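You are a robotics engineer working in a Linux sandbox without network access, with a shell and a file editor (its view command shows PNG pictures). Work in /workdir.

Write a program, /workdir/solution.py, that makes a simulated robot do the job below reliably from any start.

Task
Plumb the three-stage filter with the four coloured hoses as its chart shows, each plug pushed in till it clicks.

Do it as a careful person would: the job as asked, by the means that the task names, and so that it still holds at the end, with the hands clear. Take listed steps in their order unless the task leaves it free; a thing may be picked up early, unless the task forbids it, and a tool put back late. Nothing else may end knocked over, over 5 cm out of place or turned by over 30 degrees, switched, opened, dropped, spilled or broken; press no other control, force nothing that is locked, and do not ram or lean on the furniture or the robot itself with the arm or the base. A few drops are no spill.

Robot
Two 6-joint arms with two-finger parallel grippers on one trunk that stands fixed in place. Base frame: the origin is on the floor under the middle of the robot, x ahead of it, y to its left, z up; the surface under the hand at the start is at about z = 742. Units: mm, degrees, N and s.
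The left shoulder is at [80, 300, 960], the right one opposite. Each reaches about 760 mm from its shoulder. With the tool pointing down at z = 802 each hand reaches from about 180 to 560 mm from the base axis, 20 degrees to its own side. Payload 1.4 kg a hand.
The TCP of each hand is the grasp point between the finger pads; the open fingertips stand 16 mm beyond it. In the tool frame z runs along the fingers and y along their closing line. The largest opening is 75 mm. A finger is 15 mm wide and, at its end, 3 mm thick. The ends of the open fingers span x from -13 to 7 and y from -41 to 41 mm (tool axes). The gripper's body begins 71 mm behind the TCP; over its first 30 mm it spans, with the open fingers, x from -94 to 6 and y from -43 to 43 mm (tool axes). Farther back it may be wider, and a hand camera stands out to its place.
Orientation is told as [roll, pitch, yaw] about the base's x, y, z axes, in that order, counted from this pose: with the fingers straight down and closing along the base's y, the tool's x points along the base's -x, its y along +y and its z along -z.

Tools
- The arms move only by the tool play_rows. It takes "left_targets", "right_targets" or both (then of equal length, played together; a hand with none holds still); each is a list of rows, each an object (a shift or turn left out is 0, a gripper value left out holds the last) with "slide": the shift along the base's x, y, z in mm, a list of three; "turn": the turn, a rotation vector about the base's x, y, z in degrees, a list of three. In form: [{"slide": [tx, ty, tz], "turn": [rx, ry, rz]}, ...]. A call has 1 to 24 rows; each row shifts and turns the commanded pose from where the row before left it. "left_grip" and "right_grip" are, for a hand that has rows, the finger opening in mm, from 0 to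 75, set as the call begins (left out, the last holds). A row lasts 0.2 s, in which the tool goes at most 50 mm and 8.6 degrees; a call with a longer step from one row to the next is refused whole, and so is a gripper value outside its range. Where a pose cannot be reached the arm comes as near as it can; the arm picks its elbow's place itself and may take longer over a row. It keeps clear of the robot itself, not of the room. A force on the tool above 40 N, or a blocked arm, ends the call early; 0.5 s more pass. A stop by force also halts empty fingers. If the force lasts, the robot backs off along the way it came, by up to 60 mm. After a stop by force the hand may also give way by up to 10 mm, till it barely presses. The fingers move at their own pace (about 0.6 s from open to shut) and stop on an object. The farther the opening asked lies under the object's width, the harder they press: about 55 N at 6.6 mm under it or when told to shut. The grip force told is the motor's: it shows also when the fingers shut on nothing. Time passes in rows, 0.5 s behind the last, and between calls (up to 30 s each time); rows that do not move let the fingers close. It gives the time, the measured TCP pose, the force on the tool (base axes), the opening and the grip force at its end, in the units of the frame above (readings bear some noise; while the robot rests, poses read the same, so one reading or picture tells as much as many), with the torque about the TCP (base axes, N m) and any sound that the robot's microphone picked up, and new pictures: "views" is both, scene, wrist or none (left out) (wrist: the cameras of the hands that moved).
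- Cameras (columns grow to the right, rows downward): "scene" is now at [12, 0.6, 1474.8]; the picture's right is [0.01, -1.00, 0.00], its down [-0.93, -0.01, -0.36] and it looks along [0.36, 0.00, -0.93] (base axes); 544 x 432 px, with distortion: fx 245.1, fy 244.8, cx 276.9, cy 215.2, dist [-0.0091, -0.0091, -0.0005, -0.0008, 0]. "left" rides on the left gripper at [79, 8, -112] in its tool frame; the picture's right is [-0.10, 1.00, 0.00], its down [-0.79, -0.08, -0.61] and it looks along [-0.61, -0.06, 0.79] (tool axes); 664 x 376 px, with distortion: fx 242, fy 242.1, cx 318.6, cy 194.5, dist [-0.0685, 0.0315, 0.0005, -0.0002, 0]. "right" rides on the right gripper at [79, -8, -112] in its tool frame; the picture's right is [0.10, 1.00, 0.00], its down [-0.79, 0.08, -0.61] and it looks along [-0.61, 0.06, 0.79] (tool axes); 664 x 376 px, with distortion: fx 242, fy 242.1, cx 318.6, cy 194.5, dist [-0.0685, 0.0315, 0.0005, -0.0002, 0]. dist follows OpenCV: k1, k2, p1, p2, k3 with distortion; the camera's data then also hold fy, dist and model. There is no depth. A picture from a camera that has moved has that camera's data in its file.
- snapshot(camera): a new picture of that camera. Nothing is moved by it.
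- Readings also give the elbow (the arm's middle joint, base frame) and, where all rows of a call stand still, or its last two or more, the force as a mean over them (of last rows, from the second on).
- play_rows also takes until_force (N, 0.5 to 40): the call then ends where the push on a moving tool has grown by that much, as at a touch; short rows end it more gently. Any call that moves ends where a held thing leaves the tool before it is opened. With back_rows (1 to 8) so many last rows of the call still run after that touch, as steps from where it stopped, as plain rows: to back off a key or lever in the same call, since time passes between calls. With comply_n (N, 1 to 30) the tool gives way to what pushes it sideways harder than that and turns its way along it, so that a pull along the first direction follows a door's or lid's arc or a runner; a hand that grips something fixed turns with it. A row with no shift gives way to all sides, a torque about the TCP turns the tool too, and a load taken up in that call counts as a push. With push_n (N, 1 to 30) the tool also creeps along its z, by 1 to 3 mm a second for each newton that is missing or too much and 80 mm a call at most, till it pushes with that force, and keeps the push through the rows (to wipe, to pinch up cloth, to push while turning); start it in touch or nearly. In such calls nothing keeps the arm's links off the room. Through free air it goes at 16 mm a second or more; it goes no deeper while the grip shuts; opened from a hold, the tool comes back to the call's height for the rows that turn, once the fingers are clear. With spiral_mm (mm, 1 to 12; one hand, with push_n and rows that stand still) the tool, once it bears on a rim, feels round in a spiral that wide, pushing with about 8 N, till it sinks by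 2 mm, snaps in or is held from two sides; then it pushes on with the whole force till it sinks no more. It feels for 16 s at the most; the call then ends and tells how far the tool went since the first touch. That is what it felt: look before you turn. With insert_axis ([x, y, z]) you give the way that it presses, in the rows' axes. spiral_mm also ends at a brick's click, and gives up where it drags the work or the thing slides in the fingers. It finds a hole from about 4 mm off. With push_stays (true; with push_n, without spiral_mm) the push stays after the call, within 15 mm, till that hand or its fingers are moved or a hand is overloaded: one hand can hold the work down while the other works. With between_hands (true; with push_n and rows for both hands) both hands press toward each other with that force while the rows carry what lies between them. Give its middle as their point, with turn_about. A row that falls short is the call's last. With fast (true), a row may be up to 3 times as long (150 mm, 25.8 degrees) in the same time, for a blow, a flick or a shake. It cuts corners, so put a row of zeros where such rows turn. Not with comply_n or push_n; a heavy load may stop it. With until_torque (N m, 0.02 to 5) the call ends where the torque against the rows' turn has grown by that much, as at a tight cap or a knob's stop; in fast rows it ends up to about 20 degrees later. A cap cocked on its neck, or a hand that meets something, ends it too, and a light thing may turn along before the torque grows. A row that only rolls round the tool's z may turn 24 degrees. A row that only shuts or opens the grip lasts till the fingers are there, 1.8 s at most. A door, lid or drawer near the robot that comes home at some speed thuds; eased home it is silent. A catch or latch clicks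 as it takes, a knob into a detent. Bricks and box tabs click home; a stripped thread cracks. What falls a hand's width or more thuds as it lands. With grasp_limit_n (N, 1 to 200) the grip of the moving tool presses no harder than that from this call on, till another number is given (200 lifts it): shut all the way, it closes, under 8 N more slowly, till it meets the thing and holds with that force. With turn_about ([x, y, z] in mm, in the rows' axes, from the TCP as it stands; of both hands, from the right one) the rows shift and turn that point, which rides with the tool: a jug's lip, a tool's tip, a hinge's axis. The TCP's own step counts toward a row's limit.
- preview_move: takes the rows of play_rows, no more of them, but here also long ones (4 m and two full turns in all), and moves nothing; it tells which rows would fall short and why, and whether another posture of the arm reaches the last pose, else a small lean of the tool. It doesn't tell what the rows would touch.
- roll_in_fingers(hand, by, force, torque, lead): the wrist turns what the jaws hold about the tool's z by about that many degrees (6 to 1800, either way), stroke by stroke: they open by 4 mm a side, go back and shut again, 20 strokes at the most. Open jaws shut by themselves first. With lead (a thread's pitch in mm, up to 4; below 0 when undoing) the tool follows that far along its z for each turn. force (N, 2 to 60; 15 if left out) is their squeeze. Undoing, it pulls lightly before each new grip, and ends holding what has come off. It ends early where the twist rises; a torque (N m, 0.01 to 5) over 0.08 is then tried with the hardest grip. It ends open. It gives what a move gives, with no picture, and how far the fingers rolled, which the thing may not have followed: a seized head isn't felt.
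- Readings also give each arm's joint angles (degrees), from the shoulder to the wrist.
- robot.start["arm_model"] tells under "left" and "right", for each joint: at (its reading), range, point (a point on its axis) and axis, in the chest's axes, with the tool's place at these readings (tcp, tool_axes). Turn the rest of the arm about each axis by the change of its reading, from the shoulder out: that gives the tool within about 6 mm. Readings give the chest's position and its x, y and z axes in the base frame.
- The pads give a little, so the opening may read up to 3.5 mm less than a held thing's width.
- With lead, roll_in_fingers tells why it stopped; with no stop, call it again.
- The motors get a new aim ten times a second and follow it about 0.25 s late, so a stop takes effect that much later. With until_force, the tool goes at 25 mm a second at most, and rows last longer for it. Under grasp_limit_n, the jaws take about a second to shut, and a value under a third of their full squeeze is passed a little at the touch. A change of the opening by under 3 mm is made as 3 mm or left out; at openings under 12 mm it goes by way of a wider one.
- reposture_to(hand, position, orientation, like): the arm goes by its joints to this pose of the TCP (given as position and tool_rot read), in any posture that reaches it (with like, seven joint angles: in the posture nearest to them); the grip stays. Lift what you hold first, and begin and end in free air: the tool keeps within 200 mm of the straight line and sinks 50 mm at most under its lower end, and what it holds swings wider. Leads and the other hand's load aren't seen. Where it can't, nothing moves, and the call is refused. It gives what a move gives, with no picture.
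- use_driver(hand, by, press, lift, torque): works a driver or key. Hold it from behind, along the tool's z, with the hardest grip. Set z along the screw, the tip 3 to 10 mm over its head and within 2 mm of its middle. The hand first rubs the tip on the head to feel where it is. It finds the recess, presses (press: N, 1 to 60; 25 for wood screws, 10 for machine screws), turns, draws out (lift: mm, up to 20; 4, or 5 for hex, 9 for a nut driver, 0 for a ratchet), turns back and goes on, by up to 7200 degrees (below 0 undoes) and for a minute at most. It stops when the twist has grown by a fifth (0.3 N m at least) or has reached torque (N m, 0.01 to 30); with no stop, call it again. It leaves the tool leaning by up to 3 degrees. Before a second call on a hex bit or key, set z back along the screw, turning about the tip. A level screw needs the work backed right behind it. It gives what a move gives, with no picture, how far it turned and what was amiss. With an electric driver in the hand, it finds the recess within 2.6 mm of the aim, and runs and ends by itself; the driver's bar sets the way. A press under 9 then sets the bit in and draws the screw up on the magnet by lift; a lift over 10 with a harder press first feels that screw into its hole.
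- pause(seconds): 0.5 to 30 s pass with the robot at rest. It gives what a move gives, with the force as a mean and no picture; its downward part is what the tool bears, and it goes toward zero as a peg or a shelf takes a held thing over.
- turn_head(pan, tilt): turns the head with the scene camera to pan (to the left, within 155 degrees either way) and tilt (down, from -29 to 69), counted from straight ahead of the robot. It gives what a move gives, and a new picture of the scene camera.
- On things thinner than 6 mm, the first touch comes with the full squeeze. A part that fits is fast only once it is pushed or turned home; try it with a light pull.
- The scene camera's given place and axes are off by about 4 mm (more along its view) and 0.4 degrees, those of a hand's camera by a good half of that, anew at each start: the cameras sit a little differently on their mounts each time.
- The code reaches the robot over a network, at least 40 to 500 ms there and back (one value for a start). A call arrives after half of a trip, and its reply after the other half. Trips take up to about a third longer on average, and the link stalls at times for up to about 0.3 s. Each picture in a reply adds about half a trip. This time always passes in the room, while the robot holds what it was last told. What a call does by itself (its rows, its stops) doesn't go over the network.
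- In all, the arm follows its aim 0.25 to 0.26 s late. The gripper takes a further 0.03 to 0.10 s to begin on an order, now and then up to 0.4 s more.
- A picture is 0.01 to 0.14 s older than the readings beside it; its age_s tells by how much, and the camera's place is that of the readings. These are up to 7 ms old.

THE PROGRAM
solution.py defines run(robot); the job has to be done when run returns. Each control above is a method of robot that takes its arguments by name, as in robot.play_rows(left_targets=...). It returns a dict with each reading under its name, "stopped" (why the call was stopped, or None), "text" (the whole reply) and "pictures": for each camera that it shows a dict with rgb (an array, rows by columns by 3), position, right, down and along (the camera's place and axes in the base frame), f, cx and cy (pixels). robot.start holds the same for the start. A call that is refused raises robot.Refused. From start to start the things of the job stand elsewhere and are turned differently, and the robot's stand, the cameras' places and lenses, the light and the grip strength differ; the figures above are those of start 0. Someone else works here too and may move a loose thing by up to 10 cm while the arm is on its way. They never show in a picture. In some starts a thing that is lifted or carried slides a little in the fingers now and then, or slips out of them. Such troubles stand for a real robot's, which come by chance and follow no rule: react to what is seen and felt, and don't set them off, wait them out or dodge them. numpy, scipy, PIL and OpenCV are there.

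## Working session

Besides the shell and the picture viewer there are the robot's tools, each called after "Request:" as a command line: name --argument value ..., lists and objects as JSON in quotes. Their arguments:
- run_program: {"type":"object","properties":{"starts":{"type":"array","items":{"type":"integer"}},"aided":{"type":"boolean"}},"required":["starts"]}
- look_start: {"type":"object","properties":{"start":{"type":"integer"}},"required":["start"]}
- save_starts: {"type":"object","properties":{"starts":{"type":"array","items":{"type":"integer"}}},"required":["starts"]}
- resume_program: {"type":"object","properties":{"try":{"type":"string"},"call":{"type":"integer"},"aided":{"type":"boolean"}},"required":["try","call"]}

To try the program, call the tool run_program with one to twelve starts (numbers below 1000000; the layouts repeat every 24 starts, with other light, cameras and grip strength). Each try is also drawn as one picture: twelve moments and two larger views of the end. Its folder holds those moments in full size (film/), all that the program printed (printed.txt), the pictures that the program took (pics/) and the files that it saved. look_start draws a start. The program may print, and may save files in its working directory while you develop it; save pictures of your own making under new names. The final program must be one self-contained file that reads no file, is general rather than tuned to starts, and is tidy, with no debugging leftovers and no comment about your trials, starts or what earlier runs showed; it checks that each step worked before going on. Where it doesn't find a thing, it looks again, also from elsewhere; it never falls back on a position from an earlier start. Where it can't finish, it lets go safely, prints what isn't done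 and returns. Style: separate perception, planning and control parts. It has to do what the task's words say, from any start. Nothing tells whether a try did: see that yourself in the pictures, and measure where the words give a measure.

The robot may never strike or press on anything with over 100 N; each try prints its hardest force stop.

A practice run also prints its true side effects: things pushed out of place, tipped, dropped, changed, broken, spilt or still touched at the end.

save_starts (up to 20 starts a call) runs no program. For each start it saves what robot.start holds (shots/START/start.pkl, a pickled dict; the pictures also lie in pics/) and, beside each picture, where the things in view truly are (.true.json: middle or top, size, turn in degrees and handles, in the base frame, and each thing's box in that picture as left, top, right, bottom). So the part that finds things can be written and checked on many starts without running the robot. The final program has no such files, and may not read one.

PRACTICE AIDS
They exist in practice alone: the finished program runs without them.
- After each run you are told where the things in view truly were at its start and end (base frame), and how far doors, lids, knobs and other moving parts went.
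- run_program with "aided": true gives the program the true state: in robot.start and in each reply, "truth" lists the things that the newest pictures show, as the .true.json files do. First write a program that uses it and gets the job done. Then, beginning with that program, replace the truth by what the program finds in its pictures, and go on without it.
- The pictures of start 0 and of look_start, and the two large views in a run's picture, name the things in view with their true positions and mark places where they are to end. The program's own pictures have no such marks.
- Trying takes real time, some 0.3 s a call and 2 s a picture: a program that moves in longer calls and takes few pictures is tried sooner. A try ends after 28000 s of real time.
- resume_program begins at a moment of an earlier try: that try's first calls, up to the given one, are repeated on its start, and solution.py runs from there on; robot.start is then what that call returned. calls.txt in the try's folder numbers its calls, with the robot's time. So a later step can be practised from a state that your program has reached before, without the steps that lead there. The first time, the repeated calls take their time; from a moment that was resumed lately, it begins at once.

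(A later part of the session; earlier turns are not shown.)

```bash
cd /workdir && cat src/30_view.py src/40_locate.py
```

```text
# ---------------------------------------------------------------- perception: pictures


def white_balanced(rgb):
    """The picture with the cast taken out that its grey parts show."""
    image = rgb.astype(np.float32)
    some = image[::4, ::4].reshape(-1, 3)
    usable = (some.min(axis=1) > 35) & (some.max(axis=1) < 235) & (some.min(axis=1) > 0.6 * some.max(axis=1))
    if usable.sum() > 200:
        image /= np.median(some[usable] / some[usable].mean(axis=1, keepdims=True), axis=0)
    return image


class View:
    """A picture, its lens, and the pose of its camera in the frame that is worked in."""

    def __init__(self, picture, pose=None):
        self.rgb = np.ascontiguousarray(picture['rgb'])
        self.height, self.width = self.rgb.shape[:2]
        self.focal = np.array([picture['f'], picture.get('fy', picture['f'])], float)
        self.middle = np.array([picture['cx'], picture['cy']], float)
        self.dist = np.array(picture.get('dist', np.zeros(5)), float)
        axes = np.array([picture['right'], picture['down'], picture['along']], float).T
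        self.pose = pose or Pose(picture['position'], Rotation.from_matrix(axes).as_matrix())
        self.hidden = np.zeros((self.height, self.width), bool)
        self.marks, self.located = [], False
        self.balanced = white_balanced(self.rgb)
        red, green, blue = np.moveaxis(self.balanced, 2, 0)
        self.chroma = (red - (green + blue) / 2, (green - blue) * 0.866)
        self.white = self.balanced.min(axis=2)

    def strength(self, colour):
        """How much of this colour each pixel holds, in grey levels."""
        c, s = np.cos(np.radians(HUES[colour])), np.sin(np.radians(HUES[colour]))
        along = self.chroma[0] * c + self.chroma[1] * s
        aside = np.abs(self.chroma[1] * c - self.chroma[0] * s)
        return np.maximum(along - 1.5 * np.maximum(aside - 0.2 * np.abs(along), 0), 0).astype(np.float32)

    def share(self, colour):
        """How surely each pixel is of this colour (0 to 1), whatever the shade."""
        strength = cv2.GaussianBlur(self.strength(colour), (0, 0), 0.6)
        level = cv2.GaussianBlur(self.balanced.max(axis=2), (0, 0), 0.6)
        return np.clip((strength / (level + 15) - 0.16) / 0.2, 0, 1).astype(np.float32)

    def project(self, points, pose=None):
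        q = (pose or self.pose).into(points)
        n = np.clip(q[..., :2] / np.maximum(q[..., 2:], 1.0), -2.5, 2.5)
        x, y = n[..., 0], n[..., 1]
        k1, k2, p1, p2, k3 = self.dist
        r2 = x * x + y * y
        radial = 1 + r2 * (k1 + r2 * (k2 + r2 * k3))
        bent = np.stack([x * radial + 2 * p1 * x * y + p2 * (r2 + 2 * x * x),
                         y * radial + p1 * (r2 + 2 * y * y) + 2 * p2 * x * y], axis=-1)
        return bent * self.focal + self.middle

    def rays(self, pixels):
        lens = np.array([[self.focal[0], 0, self.middle[0]], [0, self.focal[1], self.middle[1]], [0, 0, 1]])
        n = cv2.undistortPoints(np.asarray(pixels, float).reshape(-1, 1, 2), lens, self.dist).reshape(-1, 2)
        d = np.c_[n, np.ones(len(n))] @ self.pose.R.T
        return d / np.linalg.norm(d, axis=1, keepdims=True)

    def at_height(self, pixels, z):
        d = self.rays(pixels)
        return self.pose.p + d * ((z - self.pose.p[2]) / np.minimum(d[:, 2:], -1e-3))

    def inside(self, pixels, border=1):
        return ((pixels >= border) & (pixels <= (self.width - 1 - border, self.height - 1 - border))).all(axis=-1)

    def hide(self, parts, pose, grow=0):
        """Mark the pixels that convex parts cover, as seen from this pose."""
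        cover = np.zeros(self.hidden.shape, np.uint8)
        for corners in parts:
            hull = cv2.convexHull(np.round(self.project(corners, pose)).astype(np.int32))
            cv2.fillConvexPoly(cover, hull, 1)
        self.hidden |= cv2.dilate(cover, np.ones((2 * grow + 1,) * 2, np.uint8)) > 0


def sample(image, pixels):
    """Bilinear values of an image at an array of pixel places."""
    flat = np.asarray(pixels, np.float32).reshape(-1, 2)
    count = len(flat)
    flat = np.pad(flat, ((0, -count % 1000), (0, 0))).reshape(-1, 1000, 2)
    values = cv2.remap(image, flat, None, cv2.INTER_LINEAR, borderMode=cv2.BORDER_REPLICATE)
    return values.reshape((-1,) + image.shape[2:])[:count].reshape(pixels.shape[:-1] + image.shape[2:])


def summit(scores, row, column):
    """The place of a peak in a score map, to a part of a pixel, as (column, row)."""
    place = np.array([column, row], float)
    for axis, line in enumerate((scores[row, column - 1:column + 2], scores[row - 1:row + 2, column])):
        if len(line) == 3 and line[0] - 2 * line[1] + line[2] < -1e-9:
            place[axis] += np.clip(0.5 * (line[0] - line[2]) / (line[0] - 2 * line[1] + line[2]), -0.5, 0.5)
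    return place

# ---------------------------------------------------------------- perception: the hand camera's place


class Locator:
    """Finds a hand camera's pose in the filter's frame from the marks printed on the filter."""

    PAD = 80

    def __init__(self):
        self.marks = filter_marks()

    def stamp(self, view, mark, pose):
        """How a mark looks from this pose: its picture, the pixels that count and its corner."""
        to_camera = unit_vector(pose.p - mark.centre)
        if -to_camera[0] < 0.3 or pose.into(mark.centre)[2] < 50:
            return None
        if not view.inside(view.project(mark.centre, pose), 3):
            return None
        points, ink = mark.points, mark.ink
        if mark.on_canister:
            outward = (points - (CANISTER_X, mark.centre[1], 0))[:, :2] @ to_camera[:2] / CANISTER_R
            points, ink = points[outward > 0.3], ink[outward > 0.3]
        if len(points) < 100:
            return None
        pixels = view.project(points, pose)
        corner = np.floor(pixels.min(axis=0)).astype(int)
        columns, rows = np.floor(pixels.max(axis=0)).astype(int) - corner + 2
        if min(rows, columns) < 8 or max(rows, columns) > 2 * self.PAD:
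            return None
        whole, part = np.divmod(pixels - corner, 1)
        total, weight = np.zeros((2, rows * columns))
        for dx, dy in ((0, 0), (0, 1), (1, 0), (1, 1)):
            share = np.abs(1 - dx - part[:, 0]) * np.abs(1 - dy - part[:, 1])
            index = ((whole[:, 1] + dy) * columns + whole[:, 0] + dx).astype(int)
            total += np.bincount(index, share * ink, rows * columns)
            weight += np.bincount(index, share, rows * columns)
        picture = (total / np.maximum(weight, 1e-6)).reshape(rows, columns).astype(np.float32)
        counts = (weight > 0.6 * np.median(weight[weight > 0])).reshape(rows, columns)
        return cv2.GaussianBlur(picture, (0, 0), 0.6), counts, corner

    def matches(self, view, grey, blocked, pose, reach, plugged):
        """(mark, pixel, score) for the best places of each mark within reach of where it should be."""
        found = []
        wide = reach > 12
        for mark in self.marks:
            if mark.name in plugged or (wide and not mark.coarse):
                continue
            stamp = self.stamp(view, mark, pose)
            if stamp is None:
                continue
            picture, counts, corner = stamp
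            rows, columns = picture.shape
            left, top = corner + 2 * self.PAD
            if not wide:
                free = counts & ~blocked[top:top + rows, left:left + columns]
                if free.sum() < 0.55 * counts.sum():
                    continue
                counts = free
            window = grey[max(top - reach, 0):top + rows + reach, max(left - reach, 0):left + columns + reach]
            if window.shape != (rows + 2 * reach, columns + 2 * reach):
                continue
            scores = cv2.matchTemplate(window, picture, cv2.TM_CCOEFF_NORMED, mask=counts.astype(np.float32))
            scores = np.nan_to_num(scores, posinf=0, neginf=0)
            peaks = (scores >= cv2.dilate(scores, np.ones((5, 5), np.uint8))) & (scores > 0.55) & (scores < 1.001)
            peaks[[0, -1], :] = peaks[:, [0, -1]] = False
            centre = view.project(mark.centre, pose)
            for row, column in sorted(np.argwhere(peaks), key=lambda k: -scores[tuple(k)])[:4 if wide else 1]:
                pixel = centre + summit(scores, row, column) - reach
                if not blocked[int(pixel[1]) + 2 * self.PAD, int(pixel[0]) + 2 * self.PAD]:
                    found.append((mark, pixel, float(scores[row, column])))
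        return found

    @staticmethod
    def solve(view, found, start, prior, slack):
        """The pose that puts the marks on their pixels, and how far off each then is."""
        points = np.array([m.centre for m, _, _ in found])
        pixels = np.array([p for _, p, _ in found])
        weights = np.array([s for _, _, s in found])[:, None] ** 2

        def misfit(v):
            pose = start.moved(v[:3], v[3:])
            off = (view.project(points, pose) - pixels) * weights
            off /= np.sqrt(np.sqrt(1 + (off ** 2).sum(axis=1, keepdims=True) / slack ** 2))
            return np.r_[off.ravel() / (0.5 * slack), (pose.p - prior.p) / 12, turn_between(prior.R, pose.R) / 3.5]

        v = least_squares(misfit, np.zeros(6), method='lm', max_nfev=150).x
        pose = start.moved(v[:3], v[3:])
        return pose, np.linalg.norm(view.project(points, pose) - pixels, axis=1)

    def agreeing(self, view, found, prior):
        """Sets of matches that one turn of the camera explains, the best first."""
        expected = view.project(np.array([m.centre for m, _, _ in found]), prior)
        seen = view.rays(np.array([p for _, p, _ in found]))
        sets = []
        for k, (mark, pixel, _) in enumerate(found):
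            swing = np.degrees(np.cross(seen[k], unit_vector(mark.centre - prior.p)))
            pose = prior.moved(rotvec=swing)
            placed = view.project(np.array([m.centre for m, _, _ in found]), pose)
            best = {}
            for other, place, there in zip(found, placed, expected):
                off = np.linalg.norm(other[1] - place) / (4 + 0.13 * np.linalg.norm(there - expected[k]))
                worth = (other[2] - 0.45) * (1 - 0.5 * off)
                if off < 1 and worth > best.get(other[0].name, (0,))[0]:
                    best[other[0].name] = (worth, other)
            sets.append((sum(w for w, _ in best.values()), pose, [f for _, f in best.values()]))
        return sorted(sets, key=lambda s: -s[0])

    def settle(self, view, grey, blocked, pose, prior, plugged):
        """Refine a nearly right pose; gives it with the matches that it explains."""
        good = []
        for reach, slack in ((7, 1.5), (3, 0.6)):
            found = self.matches(view, grey, blocked, pose, reach, plugged)
            if len(found) < 3:
                return pose, []
            pose, off = self.solve(view, found, pose, prior, slack)
            good = [f for f, d in zip(found, off) if d < 1.3]
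        return pose, good

    def locate(self, view, plugged=()):
        """Correct view.pose; tells whether enough marks were seen for that."""
        prior, pad = view.pose, 2 * self.PAD
        grey = view.rgb.min(axis=2).astype(np.float32)
        grey = np.pad(cv2.GaussianBlur(grey, (0, 0), 0.5), pad, mode='edge')
        blocked = np.pad(view.hidden, pad, constant_values=True)
        worth = lambda good: sum(s - 0.45 for _, _, s in good)
        pose, good = self.settle(view, grey, blocked, prior, prior, plugged)
        if worth(good) < 2.2:
            found = self.matches(view, grey, blocked, prior, 48, plugged)
            tried = []
            for _, start, chosen in self.agreeing(view, found, prior) if found else ():
                if len(chosen) < 2 or len(tried) == 3 or worth(good) >= 2.2:
                    break
                if any(np.linalg.norm(turn_between(start.R, t.R)) < 1.5 for t in tried):
                    continue
                tried.append(start)
                other = self.settle(view, grey, blocked, self.solve(view, chosen, start, prior, 3)[0], prior, plugged)
                if worth(other[1]) > worth(good):
                    pose, good = other
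        view.marks = good
        if len(good) < 4 or worth(good) < 1.1:
            return False
        view.pose, view.located = pose, True
        return True
```

```bash
cd /workdir && cat src/50_plugs.py; cat dev.py lib.py kin.py exp_base.py mos.py
```

```text
# ---------------------------------------------------------------- perception: plugs


def outline(view, frame, points, spacing):
    """Points (plug's frame) on the outline of a convex part, with the outward normals in the picture."""
    pixels = view.project(frame.out(points))
    order = cv2.convexHull(pixels.astype(np.float32), returnPoints=False).ravel()
    order = np.r_[order, order[0]]
    run = np.r_[0, np.cumsum(np.linalg.norm(np.diff(pixels[order], axis=0), axis=1))]
    stations = np.linspace(0, run[-1], int(np.clip(run[-1] / spacing, 12, 70)), endpoint=False)
    along = lambda table, at: np.stack([np.interp(at % run[-1], run, column) for column in table[order].T], axis=1)
    tangent = along(pixels, stations + 1) - along(pixels, stations - 1)
    normals = tangent[:, ::-1] * (1, -1) / np.maximum(np.linalg.norm(tangent, axis=1, keepdims=True), 1e-6)
    if np.sum(normals * (along(pixels, stations) - pixels.mean(axis=0))) < 0:
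        normals = -normals
    return along(points, stations), normals


def covered_by(view, frame, points, pixels, margin):
    hull = cv2.convexHull(view.project(frame.out(points)).astype(np.float32))
    return np.array([cv2.pointPolygonTest(hull, (float(u), float(v)), True) > -margin for u, v in pixels])


def edges_of(view, channels, plug, reach):
    """Where the picture shows the plug's outline: model points, normals, pixels and weights."""
    frame = plug.frame()
    from_ahead = (view.pose.p - plug.centre) @ plug.direction > 0
    steps = np.arange(-reach - 1.5, reach + 1.6, 0.5)
    parts = []
    for points, channel in zip((BODY_POINTS, STEM_POINTS), channels):
        local, normals = outline(view, frame, points, 2.0)
        pixels = view.project(frame.out(local))
        keep = view.inside(pixels, reach + 2)
        keep &= sample(view.hidden.astype(np.float32), pixels - normals) < 0.5
        if points is STEM_POINTS:
            keep &= ~covered_by(view, frame, BODY_POINTS, pixels, 1.5)
        else:
            keep &= ~covered_by(view, frame, HOSE_START_POINTS, pixels, 0.5)
            if from_ahead:
                keep &= ~covered_by(view, frame, STEM_POINTS, pixels, 1.5)
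        if not keep.any():
            continue
        local, normals, pixels = local[keep], normals[keep], pixels[keep]
        tangents = normals[:, ::-1] * (1, -1)
        profile = np.mean([sample(channel, pixels[:, None] + steps[:, None] * normals[:, None] + t * tangents[:, None])
                           for t in (-0.7, 0, 0.7)], axis=0)
        fall = profile[:, :-4] - profile[:, 4:]
        offsets = steps[2:-2]
        best = np.argmax((fall * np.exp(-0.5 * (offsets / (1.2 * reach)) ** 2))[:, 1:-1], axis=1) + 1
        before, peak, after = (fall[np.arange(len(best)), best + k] for k in (-1, 0, 1))
        shift = np.clip(0.5 * (before - after) / np.minimum(before - 2 * peak + after, -1e-3), -1, 1)
        weight = np.clip((peak - 4) / 22, 0, 1) * (1.0 if points is BODY_POINTS else 0.7)
        parts.append((local, normals, pixels + (offsets[best] + 0.5 * shift)[:, None] * normals, weight))
    return [np.concatenate(column) for column in zip(*parts)] if parts else None


def fit_plug(views, colour, plug, belief, reaches=(5, 3, 2, 2)):
    """Lay the plug's outline on its edges in the views. belief(plug) gives the weighted
    misfits against what is known otherwise. The score is the part of the outline that fits."""
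    channels = [(view.strength(colour), view.white) for view in views]
    for reach in reaches:
        seen = [(view, edges_of(view, both, plug, reach)) for view, both in zip(views, channels)]
        seen = [(view, edges) for view, edges in seen if edges is not None]
        if sum(len(edges[0]) for _, edges in seen) < 8:
            return Plug(plug.centre, plug.direction, 0.0)
        start = plug.frame()
        placed = lambda v: Pose(start.p + v[:3], start.R @ turn((0, v[3], v[4])))

        def offsets(frame):
            return np.concatenate([np.sum((view.project(frame.out(local)) - pixels) * normals, axis=1)
                                   for view, (local, normals, pixels, _) in seen])

        weights = np.concatenate([edges[3] for _, edges in seen])
        slack = 0.3 * reach

        def misfit(v):
            frame = placed(v)
            off = offsets(frame) / slack
            return np.r_[weights * np.sign(off) * np.sqrt(np.log1p(off ** 2)), belief(Plug(frame.p, frame.R[:, 0]))]

        frame = placed(least_squares(misfit, np.zeros(5), method='lm', max_nfev=60).x)
        plug = Plug(frame.p, frame.R[:, 0], float(np.mean((np.abs(offsets(frame)) < 1.0) & (weights > 0.15))))
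    return plug


def resting_height(rise):
    """Height over the table of the middle of a plug that touches it at this rise (degrees)."""
    return -Plug(np.zeros(3), heading(0, rise)).lowest()


def on_table(plug):
    """Belief for a plug that lies on the table, or on a hose there."""
    lift = plug.lowest() - TABLE_Z
    rise = angles_of(plug.direction)[1]
    return np.array([lift / (1.0 if lift < 0 else 2.0), rise / 20])


def likeness(view, share, centres, directions):
    """How much the picture looks like a plug at each of many places (about 1 at best)."""
    sight = centres - view.pose.p
    sight /= np.linalg.norm(sight, axis=1, keepdims=True)
    side = np.cross(sight, directions)
    sine = np.maximum(np.linalg.norm(side, axis=1, keepdims=True), 1e-3)
    side /= sine
    ahead = np.cross(side, sight)

    def mean(image, places):
        """Places are (along the axis, to the side, further along as the picture shows it)."""
        a, b, c = np.array(places, float).T[:, None, :, None]
        points = centres[:, None] + a * directions[:, None] + b * side[:, None] + c * ahead[:, None]
        return sample(image, view.project(points)).mean(axis=1)

    inner = mean(share, [(s, w, 0) for s in (-15, -9, -3, 3, 7) for w in (-5.5, 0, 5.5)])
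    flanks = mean(share, [(s, w, 0) for s in (-14, -4, 6) for w in (-11, 11)])
    neck = mean(share, [(s, w, -5) for s in (-24, -29) for w in (-7, 7)])
    hose = mean(share, [(s, 0, -3) for s in (-24, -30)])
    front = mean(share, [(14, w, 5) for w in (-5, 0, 5)] + [(22, 0, 5)])
    stem = mean(view.white, [(17, 0, 2), (20, 0, 1.5)])
    beside = mean(view.white, [(19, -8, 2), (19, 8, 2), (24, 0, 7)])
    bright = np.clip((stem - beside) / (0.5 * beside + 15), -0.3, 1)
    return 0.75 * inner - 0.25 * flanks - 0.25 * neck + 0.1 * hose - 0.35 * front + 0.25 * bright


def table_zone(view):
    """Pixels that show the table in front of the filter, or things low over it."""
    grid = np.stack(np.meshgrid(np.arange(0, view.width, 4), np.arange(0, view.height, 4)), axis=-1)
    points = view.at_height(grid.reshape(-1, 2), TABLE_Z + BODY_R)
    good = (points[:, 0] < 12) & (np.linalg.norm(points - view.pose.p, axis=1) < 520)
    zone = np.kron(good.reshape(grid.shape[:2]), np.ones((4, 4), bool))[:view.height, :view.width]
    return zone & ~view.hidden


def find_plugs(view, colour):
    """Plugs of one colour that lie on the table or rest on it with their stems."""
    share = view.share(colour)
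    solid = cv2.morphologyEx((share > 0.5).astype(np.uint8), cv2.MORPH_CLOSE, np.ones((3, 3), np.uint8))
    thickness = cv2.distanceTransform(solid, cv2.DIST_L2, 5) * table_zone(view)
    rows, columns = np.nonzero((thickness >= cv2.dilate(thickness, np.ones((3, 3), np.uint8))) & (thickness > 2))
    if not len(rows):
        return []
    pixels = np.c_[columns, rows].astype(float)
    spots = view.at_height(pixels, TABLE_Z + BODY_R)
    radii = thickness[rows, columns] * view.pose.into(spots)[:, 2] / view.focal[0]
    seeds = []
    for k in np.argsort(-radii):
        apart = all(np.linalg.norm(pixels[k] - pixels[j]) > thickness[rows[k], columns[k]] for j in seeds)
        if 5.0 < radii[k] < 19 and apart and len(seeds) < 14:
            seeds.append(k)
    ways = [(heading(yaw, rise), resting_height(rise), abs(rise))
            for yaw in range(0, 360, 10) for rise in (0, -16, -32)]
    directions, heights, tilts = (np.array(column) for column in zip(*ways))
    guesses = []
    for k in seeds:
        ray = view.rays(pixels[k])[0]
        for along in (-13, -8, -4, 0, 5):
            z = TABLE_Z + heights + along * directions[:, 2]
            centres = view.pose.p + ray * ((z - view.pose.p[2]) / ray[2])[:, None] - along * directions
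            scores = likeness(view, share, centres, directions) - 0.001 * tilts
            best = int(np.argmax(scores))
            guesses.append(Plug(centres[best], directions[best], scores[best]))
    plugs, tried = [], []
    for guess in sorted(guesses, key=lambda g: -g.score):
        if guess.score < 0.45 or len(tried) >= 6:
            break
        if any(plug_gap(guess, other) < 11 for other in plugs + tried):
            continue
        tried.append(guess)
        plug = fit_plug([view], colour, guess, on_table)
        look = likeness(view, share, plug.centre[None], plug.direction[None])[0]
        if plug.score > 0.45 and look > 0.5 and all(plug_gap(plug, other) > 11 for other in plugs):
            plugs.append(Plug(plug.centre, plug.direction, plug.score * look))
    return sorted(plugs, key=lambda p: -p.score)


def plug_gap(a, b):
    """The least distance between the axes of two plugs' bodies."""
    one, other = (np.array([p.at(s) for s in (-15, -10, -5, 0, 5)]) for p in (a, b))
    return np.linalg.norm(one[:, None] - other, axis=2).min()

import pickle, json, glob, cv2, numpy as np
from scipy.spatial.transform import Rotation as Rot
np.set_printoptions(precision=2, suppress=True, linewidth=160)
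def start(s): return pickle.load(open(f'/workdir/shots/{s}/start.pkl','rb'))
def loadpic(path):
    p=json.load(open(path.replace('.png','.json')))
    p={k:(np.array(v) if isinstance(v,list) else v) for k,v in p.items()}
    p['rgb']=cv2.imread(path)[:,:,::-1].copy()
    return p
def K(p): return np.array([[p['f'],0,p['cx']],[0,p['fy'],p['cy']],[0,0,1.]])
def Rc(p): return np.array([p['right'],p['down'],p['along']]).T
def ray(p,uv):
    n=cv2.undistortPoints(np.array(uv,float).reshape(-1,1,2),K(p),np.array(p['dist'])).reshape(-1,2)
    d=np.c_[n,np.ones(len(n))]@Rc(p).T
    return d/np.linalg.norm(d,axis=1)[:,None]
def onz(p,uv,z):
    d=ray(p,uv); return p['position']+d*((z-p['position'][2])/d[:,2])[:,None]
def proj(p,X):
    Xc=(np.array(X,float).reshape(-1,3)-p['position'])@Rc(p)
    return cv2.projectPoints(Xc,np.zeros(3),np.zeros(3),K(p),np.array(p['dist']))[0].reshape(-1,2)
from dev import *
import time
for f in sorted(glob.glob('/workdir/src/*.py')): exec(compile(open(f).read(),f,'exec'))
NOM={s:Pose([79,8*g,-112],Rotation.from_matrix(np.array([[-.097*g,.995,0],[-.787,-.077*g,-.612],[-.609,-.06*g,.791]]).T).as_matrix()) for s,g in(('left',1),('right',-1))}
def wview(f,U,gap=75):
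    v=View(loadpic(f)); v.pose=U.inverse()@v.pose
    v.hide(gripper_parts(gap),NOM['left' if 'left' in f else 'right'],1); return v
def sheet(ims,cols=2,name='a'):
    ims=list(ims)
    while len(ims)%cols: ims.append(ims[0]*0)
    cv2.imwrite(f'/workdir/v/{name}.png',np.vstack([np.hstack(ims[i:i+cols]) for i in range(0,len(ims),cols)]))
def draw(im,v,p,col=(255,0,255),k=1):
    fr=p.frame()
    for pts in (BODY_POINTS,STEM_POINTS):
        h=cv2.convexHull(((v.project(fr.out(pts))+.5)*k-.5).astype(np.float32))
        cv2.polylines(im,[np.round(h*8).astype(np.int32)],True,col,1,cv2.LINE_AA,3)
def ps(p): return '%s yaw %.1f rise %.1f sc %.2f'%(np.round(p.centre,1),*angles_of(p.direction),p.score)
class Kin:
    def __init__(s,m,chest=(0,0,960)):
        s.idx=[i for i,r in enumerate(m['range']) if r[1]>r[0]]
        s.at=np.array(m['at'])[s.idx]; s.pt=np.array(m['point'])[s.idx]+chest; s.ax=np.array(m['axis'])[s.idx]
        s.ax/=np.linalg.norm(s.ax,axis=1)[:,None]
        s.tcp=np.array(m['tcp'])+chest; s.R=Rot.from_matrix(np.array(m['tool_axes']).T).as_matrix(); s.rng=np.array(m['range'])[s.idx]
    def fk(s,q):
        R=np.eye(3); t=np.zeros(3); A=[];P=[]
        for a,p,d in zip(s.ax,s.pt,np.array(q)-s.at):
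            A.append(R@a); P.append(R@p+t)
            M=Rot.from_rotvec(a*d,degrees=True).as_matrix()
            t=t+R@(p-M@p); R=R@M
        p=R@s.tcp+t; A=np.array(A); P=np.array(P)
        return p,R@s.R,np.vstack([np.cross(A,p-P).T,A.T])
    def ik(s,p,R,q):
        q=np.array(q,float)
        for _ in range(30):
            a,b,J=s.fk(q); e=np.r_[p-a,Rot.from_matrix(R@b.T).as_rotvec()]
            q+=np.clip(np.degrees(np.linalg.solve(J,e)),-15,15)
        return q
import numpy as np, pickle, time
from scipy.spatial.transform import Rotation as Rot
np.set_printoptions(precision=1, suppress=True, linewidth=160)
R0=np.diag([-1.,1,-1])
def rot(rpy): return Rot.from_euler('xyz',rpy,degrees=True).as_matrix()@R0
class Arm:
    def __init__(s,robot,side):
        s.robot=robot; s.side=side; s.r=robot.start
    @property
    def pos(s): return np.array(s.r[s.side+'_position'])
    @property
    def R(s): return rot(s.r[s.side+'_tool_rot'])
    def rows(s,rows,grip=None,tag='',**k):
        if grip is not None: k[s.side+'_grip']=grip
        s.r=r=s.robot.play_rows(**{s.side+'_targets':rows},**k)
        g=lambda n:r[s.side+'_'+n]
        extra={a:b for a,b in r.items() if not a.startswith(('left','right','chest','head')) and a not in('t','text','pictures','truth','stopped')}
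        print(tag,r['t'],s.pos,g('tool_rot'),'F',g('force'),'gap',g('finger_gap'),g('finger_force'),r['stopped'] or '',extra or '')
        return r
    def by(s,d,w=(0,0,0),step=25,**k):
        d=np.array(d,float); w=np.array(w,float)
        n=int(max(1,np.ceil(np.linalg.norm(d)/step),np.ceil(np.linalg.norm(w)/6)))
        return s.rows([{'slide':list(d/n),'turn':list(w/n)}]*n,**k)
    def go(s,p,rpy,**k):
        return s.by(np.array(p)-s.pos,Rot.from_matrix(rot(rpy)@s.R.T).as_rotvec(degrees=True),**k)
def plugs(r,col): return [t for t in r.get('truth',[]) if t['name']==col+' hose plug']
import sys,cv2,numpy as np,glob
d=sys.argv[1]; out=[]
for n in sys.argv[2:]:
    f=glob.glob(f'{d}/pics/{int(n.rstrip("lrs")):03d}_{n[-1] if n[-1] in "lrs" else "[lr]"}*.png')[0]
    a=cv2.imread(f)
    a=a[::-1,::-1].copy() if 'scene' not in f else cv2.resize(a[70:258,106:438],(664,376),interpolation=cv2.INTER_CUBIC)
    cv2.putText(a,n,(5,370),0,.7,(0,255,255),2); out.append(a)
if len(out)%2: out.append(out[0]*0)
cv2.imwrite('/workdir/v/a.png',np.vstack([np.hstack(out[i:i+2]) for i in range(0,len(out),2)]))
```

```bash
cd /workdir && cat solution.py; cat t4.py t6.py model4.py; cat runs/006_start4/calls.txt | head -60; ls runs/006_start4 runs/006_start4/pics | head -80
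```

```text
import numpy as np, pickle, time
from scipy.spatial.transform import Rotation as Rot
np.set_printoptions(precision=1, suppress=True, linewidth=160)
R0=np.diag([-1.,1,-1])
def rot(rpy): return Rot.from_euler('xyz',rpy,degrees=True).as_matrix()@R0
class Arm:
    def __init__(s,robot,side):
        s.robot=robot; s.side=side; s.r=robot.start
    @property
    def pos(s): return np.array(s.r[s.side+'_position'])
    @property
    def R(s): return rot(s.r[s.side+'_tool_rot'])
    def rows(s,rows,grip=None,tag='',**k):
        if grip is not None: k[s.side+'_grip']=grip
        s.r=r=s.robot.play_rows(**{s.side+'_targets':rows},**k)
        g=lambda n:r[s.side+'_'+n]
        extra={a:b for a,b in r.items() if not a.startswith(('left','right','chest','head')) and a not in('t','text','pictures','truth','stopped')}
        print(tag,r['t'],s.pos,g('tool_rot'),'F',g('force'),'gap',g('finger_gap'),g('finger_force'),r['stopped'] or '',extra or '')
        return r
    def by(s,d,w=(0,0,0),step=25,**k):
        d=np.array(d,float); w=np.array(w,float)
        n=int(max(1,np.ceil(np.linalg.norm(d)/step),np.ceil(np.linalg.norm(w)/6)))
        return s.rows([{'slide':list(d/n),'turn':list(w/n)}]*n,**k)
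    def go(s,p,rpy,**k):
        return s.by(np.array(p)-s.pos,Rot.from_matrix(rot(rpy)@s.R.T).as_rotvec(degrees=True),**k)
def plugs(r,col): return [t for t in r.get('truth',[]) if t['name']==col+' hose plug']
class Kin:
    def __init__(s,m,chest=(0,0,960)):
        s.idx=[i for i,r in enumerate(m['range']) if r[1]>r[0]]
        s.at=np.array(m['at'])[s.idx]; s.pt=np.array(m['point'])[s.idx]+chest; s.ax=np.array(m['axis'])[s.idx]
        s.ax/=np.linalg.norm(s.ax,axis=1)[:,None]
        s.tcp=np.array(m['tcp'])+chest; s.R=Rot.from_matrix(np.array(m['tool_axes']).T).as_matrix(); s.rng=np.array(m['range'])[s.idx]
    def fk(s,q):
        R=np.eye(3); t=np.zeros(3); A=[];P=[]
        for a,p,d in zip(s.ax,s.pt,np.array(q)-s.at):
            A.append(R@a); P.append(R@p+t)
            M=Rot.from_rotvec(a*d,degrees=True).as_matrix()
            t=t+R@(p-M@p); R=R@M
        p=R@s.tcp+t; A=np.array(A); P=np.array(P)
        return p,R@s.R,np.vstack([np.cross(A,p-P).T,A.T])
    def ik(s,p,R,q):
        q=np.array(q,float)
        for _ in range(30):
            a,b,J=s.fk(q); e=np.r_[p-a,Rot.from_matrix(R@b.T).as_rotvec()]
            q+=np.clip(np.degrees(np.linalg.solve(J,e)),-15,15)
        return q
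MODEL={'left': {'at': [0.21, 26.83, 0.01, 93.35, 59.64, 90.2, -0.26], 'range': [[-148.0, 173.0], [-88.0, 118.0], [0.0, 0.0], [2.0, 175.0], [-88.0, 88.0], [2.0, 178.0], [-118.0, 118.0]], 'point': [[60.0, 300.0, -40.9], [80.0, 299.9, 0.0], [80.0, 299.9, 0.0], [199.1, 299.5, 235.6], [441.1, 298.6, 164.3], [480.8, 298.5, 90.4], [441.4, 298.7, 55.0]], 'axis': [[0.0, 0.0, -1.0], [0.0036, 1.0, 0.0], [0.0, 0.0, 0.0], [0.0036, 1.0, 0.0], [0.0036, 1.0, 0.0], [1.0, -0.0036, 0.0032], [-0.0032, -0.0035, 1.0]], 'slides': [False, False, False, False, False, False, False], 'tcp': [397.9, 299.6, -76.1], 'tool_axes': [[-1.0, 0.0081, -0.0032], [0.0081, 1.0, 0.0036], [0.0032, 0.0035, -1.0]]}, 'right': {'at': [0.26, 26.88, 0.0, 93.33, 59.68, 90.25, -0.21], 'range': [[-148.0, 173.0], [-88.0, 118.0], [0.0, 0.0], [2.0, 175.0], [-88.0, 88.0], [2.0, 178.0], [-118.0, 118.0]], 'point': [[60.0, -300.0, -40.9], [80.0, -299.9, 0.0], [80.0, -299.9, 0.0], [199.4, -299.4, 235.5], [441.3, -298.3, 164.0], [480.9, -298.1, 90.1], [441.5, -298.5, 54.7]], 'axis': [[0.0, 0.0, 1.0], [-0.0045, 1.0, 0.0], [0.0, 0.0, 0.0], [-0.0045, 1.0, 0.0], [-0.0045, 1.0, 0.0], [-1.0, -0.0045, -0.0019], [0.0019, -0.0044, -1.0]], 'slides': [False, False, False, False, False, False, False], 'tcp': [397.7, -299.4, -76.3], 'tool_axes': [[-1.0, -0.0082, -0.0019], [-0.0082, 1.0, -0.0044], [0.0019, -0.0044, -1.0]]}}
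def P(r,col='yellow'): print('     ',[(t['centre'],t['yaw'],t['tilt']) for t in plugs(r,col)])
def run(robot):
    L=Arm(robot,'left'); R=Arm(robot,'right')
    k=Kin(MODEL['left'])
    print(list(robot.start))
    L.by([-8,3,1]); 
    cp=L.pos.copy(); cR=L.R.copy()
    def to(p,Rm,**kw):
        nonlocal cp,cR
        r=L.by(p-cp,Rot.from_matrix(Rm@cR.T).as_rotvec(degrees=True),**kw); cp=np.array(p,float); cR=Rm
        if r['stopped']: cp=L.pos.copy(); cR=L.R.copy()
        return r
    R.go([330,-250,930],[0,-35,40])
    r=R.go([380,-130,880],[0,-45,60],views='wrist'); P(r)
    for i in range(3):
        t=max(plugs(r,'yellow'),key=lambda t:t['centre'][2])
        r=to(cp+0.8*(np.array([447,33,870])-t['centre']),cR,views='wrist'); P(r)
    robot.snapshot(camera='right')
    p0=cp.copy(); R1=cR.copy()
    K=np.array([80,80,80,10,10,10.])
    q=np.array(r['left_joint angles'])[k.idx]
    for dx,F in [(5,0),(10,1),(14,2),(17,4),(18,6),(18,8),(18,10),(18,12),(18,14),(18,16),(18,18),(18,20),(18,10),(18,0)]:
        q0=k.ik(p0+[dx,0,0],R1,q); J=k.fk(q0)[2]; J[:3]/=1000
        p,Rm,_=k.fk(q0+np.degrees(J.T@[F,0,0,0,0,0]/K))
        r=to(p,Rm,tag=f'F{F}')
        P(robot.snapshot(camera='right'))
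        if r['stopped']: break
    r=L.rows([{}],grip=35,views='both'); P(r)
    r=L.by([-30,0,50],views='both'); P(r)
    robot.snapshot(camera='right')
    L.go([330,280,920],[0,-35,0],grip=45)
    P(R.go([330,-150,830],[0,-40,70],views='both'))
    P(R.go([280,-60,850],[0,-40,10],views='wrist'))
from lib import *
U=Pose([474.1,10,869],turn(Z*-.3)); L=Locator(); out=[]
fs=[(f,75) for f in sorted(glob.glob('runs/003_start4/pics/*[t].png'))]
fs+=[(f'runs/004_start4/pics/{n:03d}_left.png',g) for n,g in [(4,45),(5,45),(9,14.5),(10,14.5),(11,14.5),(14,14.5),(15,14.5),(20,45),(21,45),(25,14.5),(30,14.5),(31,14.5),(32,35),(33,35)]]
fs+=[('runs/006_start4/pics/045_right.png',75),('runs/006_start4/pics/077_right.png',75)]
data=[]
for f,g in fs:
    v=wview(f,U,g); p0=v.pose; t=time.time(); ok=L.locate(v)
    e=[np.linalg.norm(v.project(m.centre)-p) for m,p,s in v.marks]
    print(f[5:8],f[-13:-4],ok,len(v.marks),'%.2f %.2f'%(np.mean([s for _,_,s in v.marks] or [0]),np.sqrt(np.mean(np.square(e or [0])))),v.pose.p-p0.p,turn_between(p0.R,v.pose.R),'%.1fs'%(time.time()-t))
    if ok: data.append((f,g,v.pose.p,v.pose.R,[(m.name,p,s) for m,p,s in v.marks]))
    im=v.rgb[:,:,::-1].copy(); im[cv2.morphologyEx(v.hidden.astype(np.uint8),cv2.MORPH_GRADIENT,np.ones((2,2)))>0]=(0,255,255)
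    for m,p,s in v.marks: cv2.circle(im,tuple(np.round(p).astype(int)),3,(255,0,255),-1)
    if f[5:8]+f[-12:-8] in('003009_','004005_','004014_','00320_r'): out.append(im[::-1,::-1])
sheet(out); pickle.dump(data,open('marks.pkl','wb'))
from lib import *
U=Pose([473.5,10.5,869],turn(Z*-.3)); L=Locator(); out=[]
T=[t for t in json.load(open('shots/4/pics/000_scene.true.json'))['things'] if 'plug' in t['name']]
for f,g in [('003_start4/pics/000_left',75),('003_start4/pics/000_right',75),('003_start4/pics/014_left',75),('003_start4/pics/025_right',75),('004_start4/pics/004_left',45),('004_start4/pics/005_left',45),('006_start4/pics/045_right',75),('004_start4/pics/033_left',35)]:
    v=wview('runs/'+f+'.png',U,g); L.locate(v); im=v.rgb[:,:,::-1].copy(); t0=time.time(); print(f)
    for c in HOSE_COLOURS:
        for p in find_plugs(v,c):
            draw(im,v,p); q=p.carried(U)
            t=min([t for t in T if c in t['name']],key=lambda t:np.linalg.norm(t['centre']-q.centre))
            print('  ',c,q.centre-t['centre'],'%.1f %.1f %.2f'%(angles_of(q.direction)[0]-t['yaw']+90,angles_of(q.direction)[1],p.score))
    print('  %.1fs'%(time.time()-t0)); out.append(im[::-1,::-1])
sheet(out[2:])
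MODEL={'left': {'at': [0.21, 26.83, 0.01, 93.35, 59.64, 90.2, -0.26], 'range': [[-148.0, 173.0], [-88.0, 118.0], [0.0, 0.0], [2.0, 175.0], [-88.0, 88.0], [2.0, 178.0], [-118.0, 118.0]], 'point': [[60.0, 300.0, -40.9], [80.0, 299.9, 0.0], [80.0, 299.9, 0.0], [199.1, 299.5, 235.6], [441.1, 298.6, 164.3], [480.8, 298.5, 90.4], [441.4, 298.7, 55.0]], 'axis': [[0.0, 0.0, -1.0], [0.0036, 1.0, 0.0], [0.0, 0.0, 0.0], [0.0036, 1.0, 0.0], [0.0036, 1.0, 0.0], [1.0, -0.0036, 0.0032], [-0.0032, -0.0035, 1.0]], 'slides': [False, False, False, False, False, False, False], 'tcp': [397.9, 299.6, -76.1], 'tool_axes': [[-1.0, 0.0081, -0.0032], [0.0081, 1.0, 0.0036], [0.0032, 0.0035, -1.0]]}, 'right': {'at': [0.26, 26.88, 0.0, 93.33, 59.68, 90.25, -0.21], 'range': [[-148.0, 173.0], [-88.0, 118.0], [0.0, 0.0], [2.0, 175.0], [-88.0, 88.0], [2.0, 178.0], [-118.0, 118.0]], 'point': [[60.0, -300.0, -40.9], [80.0, -299.9, 0.0], [80.0, -299.9, 0.0], [199.4, -299.4, 235.5], [441.3, -298.3, 164.0], [480.9, -298.1, 90.1], [441.5, -298.5, 54.7]], 'axis': [[0.0, 0.0, 1.0], [-0.0045, 1.0, 0.0], [0.0, 0.0, 0.0], [-0.0045, 1.0, 0.0], [-0.0045, 1.0, 0.0], [-1.0, -0.0045, -0.0019], [0.0019, -0.0044, -1.0]], 'slides': [False, False, False, False, False, False, False], 'tcp': [397.7, -299.4, -76.3], 'tool_axes': [[-1.0, -0.0082, -0.0019], [-0.0082, 1.0, -0.0044], [0.0019, -0.0044, -1.0]]}}
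1 1.7 s play_rows
2 3.7 s play_rows
3 4.0 s snapshot
4 5.8 s play_rows
5 7.1 s play_rows
6 9.2 s play_rows
7 10.4 s play_rows
8 11.9 s play_rows
9 13.6 s play_rows
10 15.9 s play_rows
11 17.2 s play_rows
12 18.3 s play_rows
13 19.5 s play_rows
14 37.4 s play_rows
15 38.9 s play_rows
16 40.6 s play_rows
17 43.8 s play_rows
18 44.1 s snapshot
19 46.8 s play_rows
20 48.1 s play_rows
21 50.4 s play_rows
22 51.6 s play_rows
23 52.9 s play_rows
24 54.5 s play_rows
25 56.4 s play_rows
26 57.6 s play_rows
27 58.8 s play_rows
28 59.9 s play_rows
29 61.0 s play_rows
30 63.2 s play_rows
31 65.3 s play_rows
32 66.4 s play_rows
33 67.5 s play_rows
34 68.6 s play_rows
35 69.1 s snapshot
36 70.2 s play_rows
37 70.5 s snapshot
38 71.6 s play_rows
39 71.9 s snapshot
40 73.1 s play_rows
41 73.3 s snapshot
42 74.4 s play_rows
43 74.8 s snapshot
44 75.9 s play_rows
45 76.2 s snapshot
46 77.4 s play_rows
47 77.6 s snapshot
48 78.8 s play_rows
49 79.2 s snapshot
50 80.3 s play_rows
51 80.6 s snapshot
52 81.7 s play_rows
53 82.0 s snapshot
54 83.1 s play_rows
55 83.4 s snapshot
56 84.5 s play_rows
57 84.8 s snapshot
58 86.6 s play_rows
59 86.8 s snapshot
60 88.1 s play_rows
runs/006_start4:
calls.txt
film
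film.png
pics
printed.txt
solution.py

runs/006_start4/pics:
036_left.json
036_left.png
040_right.json
040_right.png
041_left.json
041_left.png
042_left.json
042_left.png
043_left.json
043_left.png
045_right.json
045_right.png
047_right.json
047_right.png
049_right.json
049_right.png
051_right.json
051_right.png
054_right.json
054_right.png
056_right.json
056_right.png
058_right.json
058_right.png
060_right.json
060_right.png
063_right.json
063_right.png
065_right.json
065_right.png
067_right.json
067_right.png
069_right.json
069_right.png
072_right.json
072_right.png
073_left.json
073_left.png
073_scene.json
073_scene.png
074_left.json
074_left.png
074_scene.json
074_scene.png
075_right.json
075_right.png
077_right.json
077_right.png
077_scene.json
077_scene.png
078_right.json
078_right.png
```

View /workdir/start0/pics/000_scene.png

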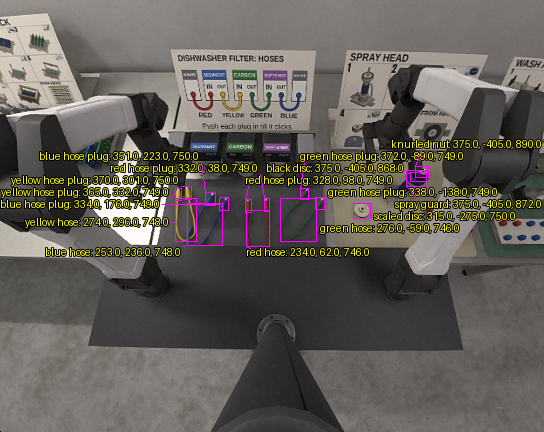

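```bash
cd /workdir && python mos.py runs/006_start4 36 43 45 73 75 77 78 74l; cat runs/006_start4/printed.txt | cut -c1-220 | head -70; ls runs/006_start4/film
```

```text
['stopped', 'text', 't', 'left_position', 'left_tool_rot', 'left_force', 'left_moment', 'left_finger_gap', 'left_finger_force', 'left_joint angles', 'left_elbow', 'right_position', 'right_tool_rot', 'right_force', 'right
 61.0 [425.   26.2 882.7] [0.4, -35.0, 0.3] F [3.4, -1.9, -0.6] gap 14.5 54.1  
 63.2 [ 328.5 -251.8  929.7] [-0.1, -35.0, 39.4] F [-3.2, -1.1, -3.0] gap 75.1 0.1  
 65.3 [ 379.8 -129.5  880.6] [-0.1, -44.5, 60.0] F [-2.8, -0.9, -0.3] gap 75.1 0.0  
      [([444.0, 35.0, 865.0], 91.0, 90), ([430.0, 9.0, 755.0], 90.0, 62)]
 66.4 [425.4  25.2 885.6] [0.5, -34.9, 0.2] F [-1.2, -0.1, -0.4] gap 14.5 54.0  
      [([444.0, 34.0, 868.0], 91.0, 90), ([430.0, 9.0, 755.0], 89.0, 61)]
 67.5 [428.6  23.8 889.9] [0.1, -35.3, 0.5] F [-1.2, 1.1, -0.3] gap 14.5 53.1  
      [([447.0, 32.0, 873.0], 91.0, 90), ([431.0, 9.0, 755.0], 88.0, 59)]
 68.6 [429.2  24.1 889.7] [0.1, -35.3, 0.5] F [1.5, 0.1, 0.8] gap 14.5 54.1  
      [([447.0, 32.0, 873.0], 91.0, 91), ([431.0, 9.0, 755.0], 88.0, 59)]
F0 70.2 [434.   25.4 891.5] [-0.1, -35.5, 0.5] F [-4.5, 2.9, -2.1] gap 14.5 54.4  
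      [([452.0, 33.0, 875.0], 91.0, 91), ([431.0, 9.0, 756.0], 88.0, 58)]
F1 71.6 [435.   25.2 890.3] [0.4, -34.8, -0.3] F [0.0, -1.7, 0.9] gap 14.5 53.9  
      [([452.0, 32.0, 873.0], 90.0, 90), ([431.0, 9.0, 756.0], 88.0, 58)]
F2 73.1 [435.8  25.4 889.2] [0.4, -34.3, -0.7] F [-10.2, 6.2, 0.0] gap 14.5 54.2  
      [([452.0, 32.0, 872.0], 90.0, 89), ([431.0, 9.0, 756.0], 88.0, 58)]
F4 74.4 [436.6  25.9 889.6] [0.7, -34.0, -0.8] F [-9.4, 3.7, -1.1] gap 14.5 54.7  
      [([452.0, 32.0, 872.0], 90.0, 89), ([431.0, 9.0, 756.0], 88.0, 57)]
F6 75.9 [437.   26.5 889.7] [0.8, -33.9, -0.8] F [-12.3, 2.7, -1.2] gap 14.5 54.0  
      [([452.0, 32.0, 872.0], 90.0, 89), ([431.0, 9.0, 756.0], 88.0, 57)]
F8 77.4 [437.6  27.  889.9] [0.8, -34.0, -0.7] F [-14.3, 2.2, 3.1] gap 14.5 54.0  
      [([452.0, 32.0, 872.0], 90.0, 89), ([431.0, 9.0, 756.0], 88.0, 57)]
F10 78.8 [437.9  27.3 890. ] [1.0, -34.1, -0.9] F [-17.2, 6.0, 0.8] gap 14.5 53.5  
      [([452.0, 32.0, 872.0], 89.0, 89), ([431.0, 9.0, 756.0], 88.0, 57)]
F12 80.3 [439.   27.6 890.5] [0.9, -34.2, -0.7] F [-17.6, 4.9, -0.3] gap 14.5 54.1  
      [([452.0, 32.0, 872.0], 89.0, 89), ([431.0, 9.0, 756.0], 88.0, 57)]
F14 81.7 [439.3  28.6 890.7] [1.3, -34.0, -0.9] F [-20.9, 4.8, -1.7] gap 14.5 54.4  
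      [([452.0, 32.0, 872.0], 89.0, 89), ([431.0, 9.0, 756.0], 88.0, 57)]
F16 83.1 [440.   28.6 890.9] [1.2, -34.1, -0.6] F [-21.3, 3.3, 0.4] gap 14.5 54.0  
      [([452.0, 32.0, 872.0], 90.0, 89), ([431.0, 9.0, 756.0], 88.0, 57)]
F18 84.5 [440.5  29.  890.8] [1.3, -34.2, -0.7] F [-20.6, 1.0, 4.0] gap 14.5 54.2  
      [([452.0, 32.0, 872.0], 90.0, 89), ([431.0, 9.0, 756.0], 88.0, 57)]
F20 86.6 [429.5  33.8 886.1] [2.3, -31.0, -1.7] F [-1.0, 0.8, 0.0] gap 14.5 54.3 stopped in row 1 (left hand): the arm was blocked; the commanded pose is now the measured one {'stops so far': 1, 'stopped in row 1 (left h
      [([452.0, 39.0, 871.0], 90.0, 88), ([431.0, 8.0, 756.0], 83.0, 57)]
 88.1 [438.8  28.7 889.8] [1.3, -33.8, -0.8] F [0.9, 0.0, 1.3] gap 35.4 0.0  {'heard': 'thud', 'stops so far': 1}
      [([427.0, 45.0, 750.0], 83.0, 90), ([429.0, 17.0, 750.0], 99.0, 90)]
 89.8 [409.5  30.1 936.9] [1.7, -33.8, -0.9] F [1.4, -1.2, -2.1] gap 35.4 0.1  {'stops so far': 1}
      [([427.0, 45.0, 750.0], 83.0, 90), ([429.0, 17.0, 750.0], 99.0, 90)]
 93.5 [332.8 278.6 926.3] [-0.2, -35.5, 0.1] F [1.2, -1.0, 0.2] gap 45.5 0.1  {'stops so far': 1}
 94.8 [ 330.6 -146.3  832. ] [0.2, -40.2, 70.1] F [0.5, 1.3, 1.7] gap 75.1 0.0  {'stops so far': 1}
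      [([427.0, 45.0, 750.0], 83.0, 90), ([429.0, 17.0, 750.0], 99.0, 90)]
 98.2 [279.5 -63.5 847.6] [0.9, -39.9, 9.4] F [-1.0, -3.3, -0.2] gap 75.1 0.0  {'stops so far': 1}
      [([427.0, 45.0, 750.0], 83.0, 90), ([429.0, 17.0, 750.0], 99.0, 90)]
00_0s.png
01_6s.png
02_17s.png
03_37s.png
04_50s.png
05_56s.png
06_69s.png
07_74s.png
08_87s.png
09_88s.png
10_95s.png
11_98s.png
```

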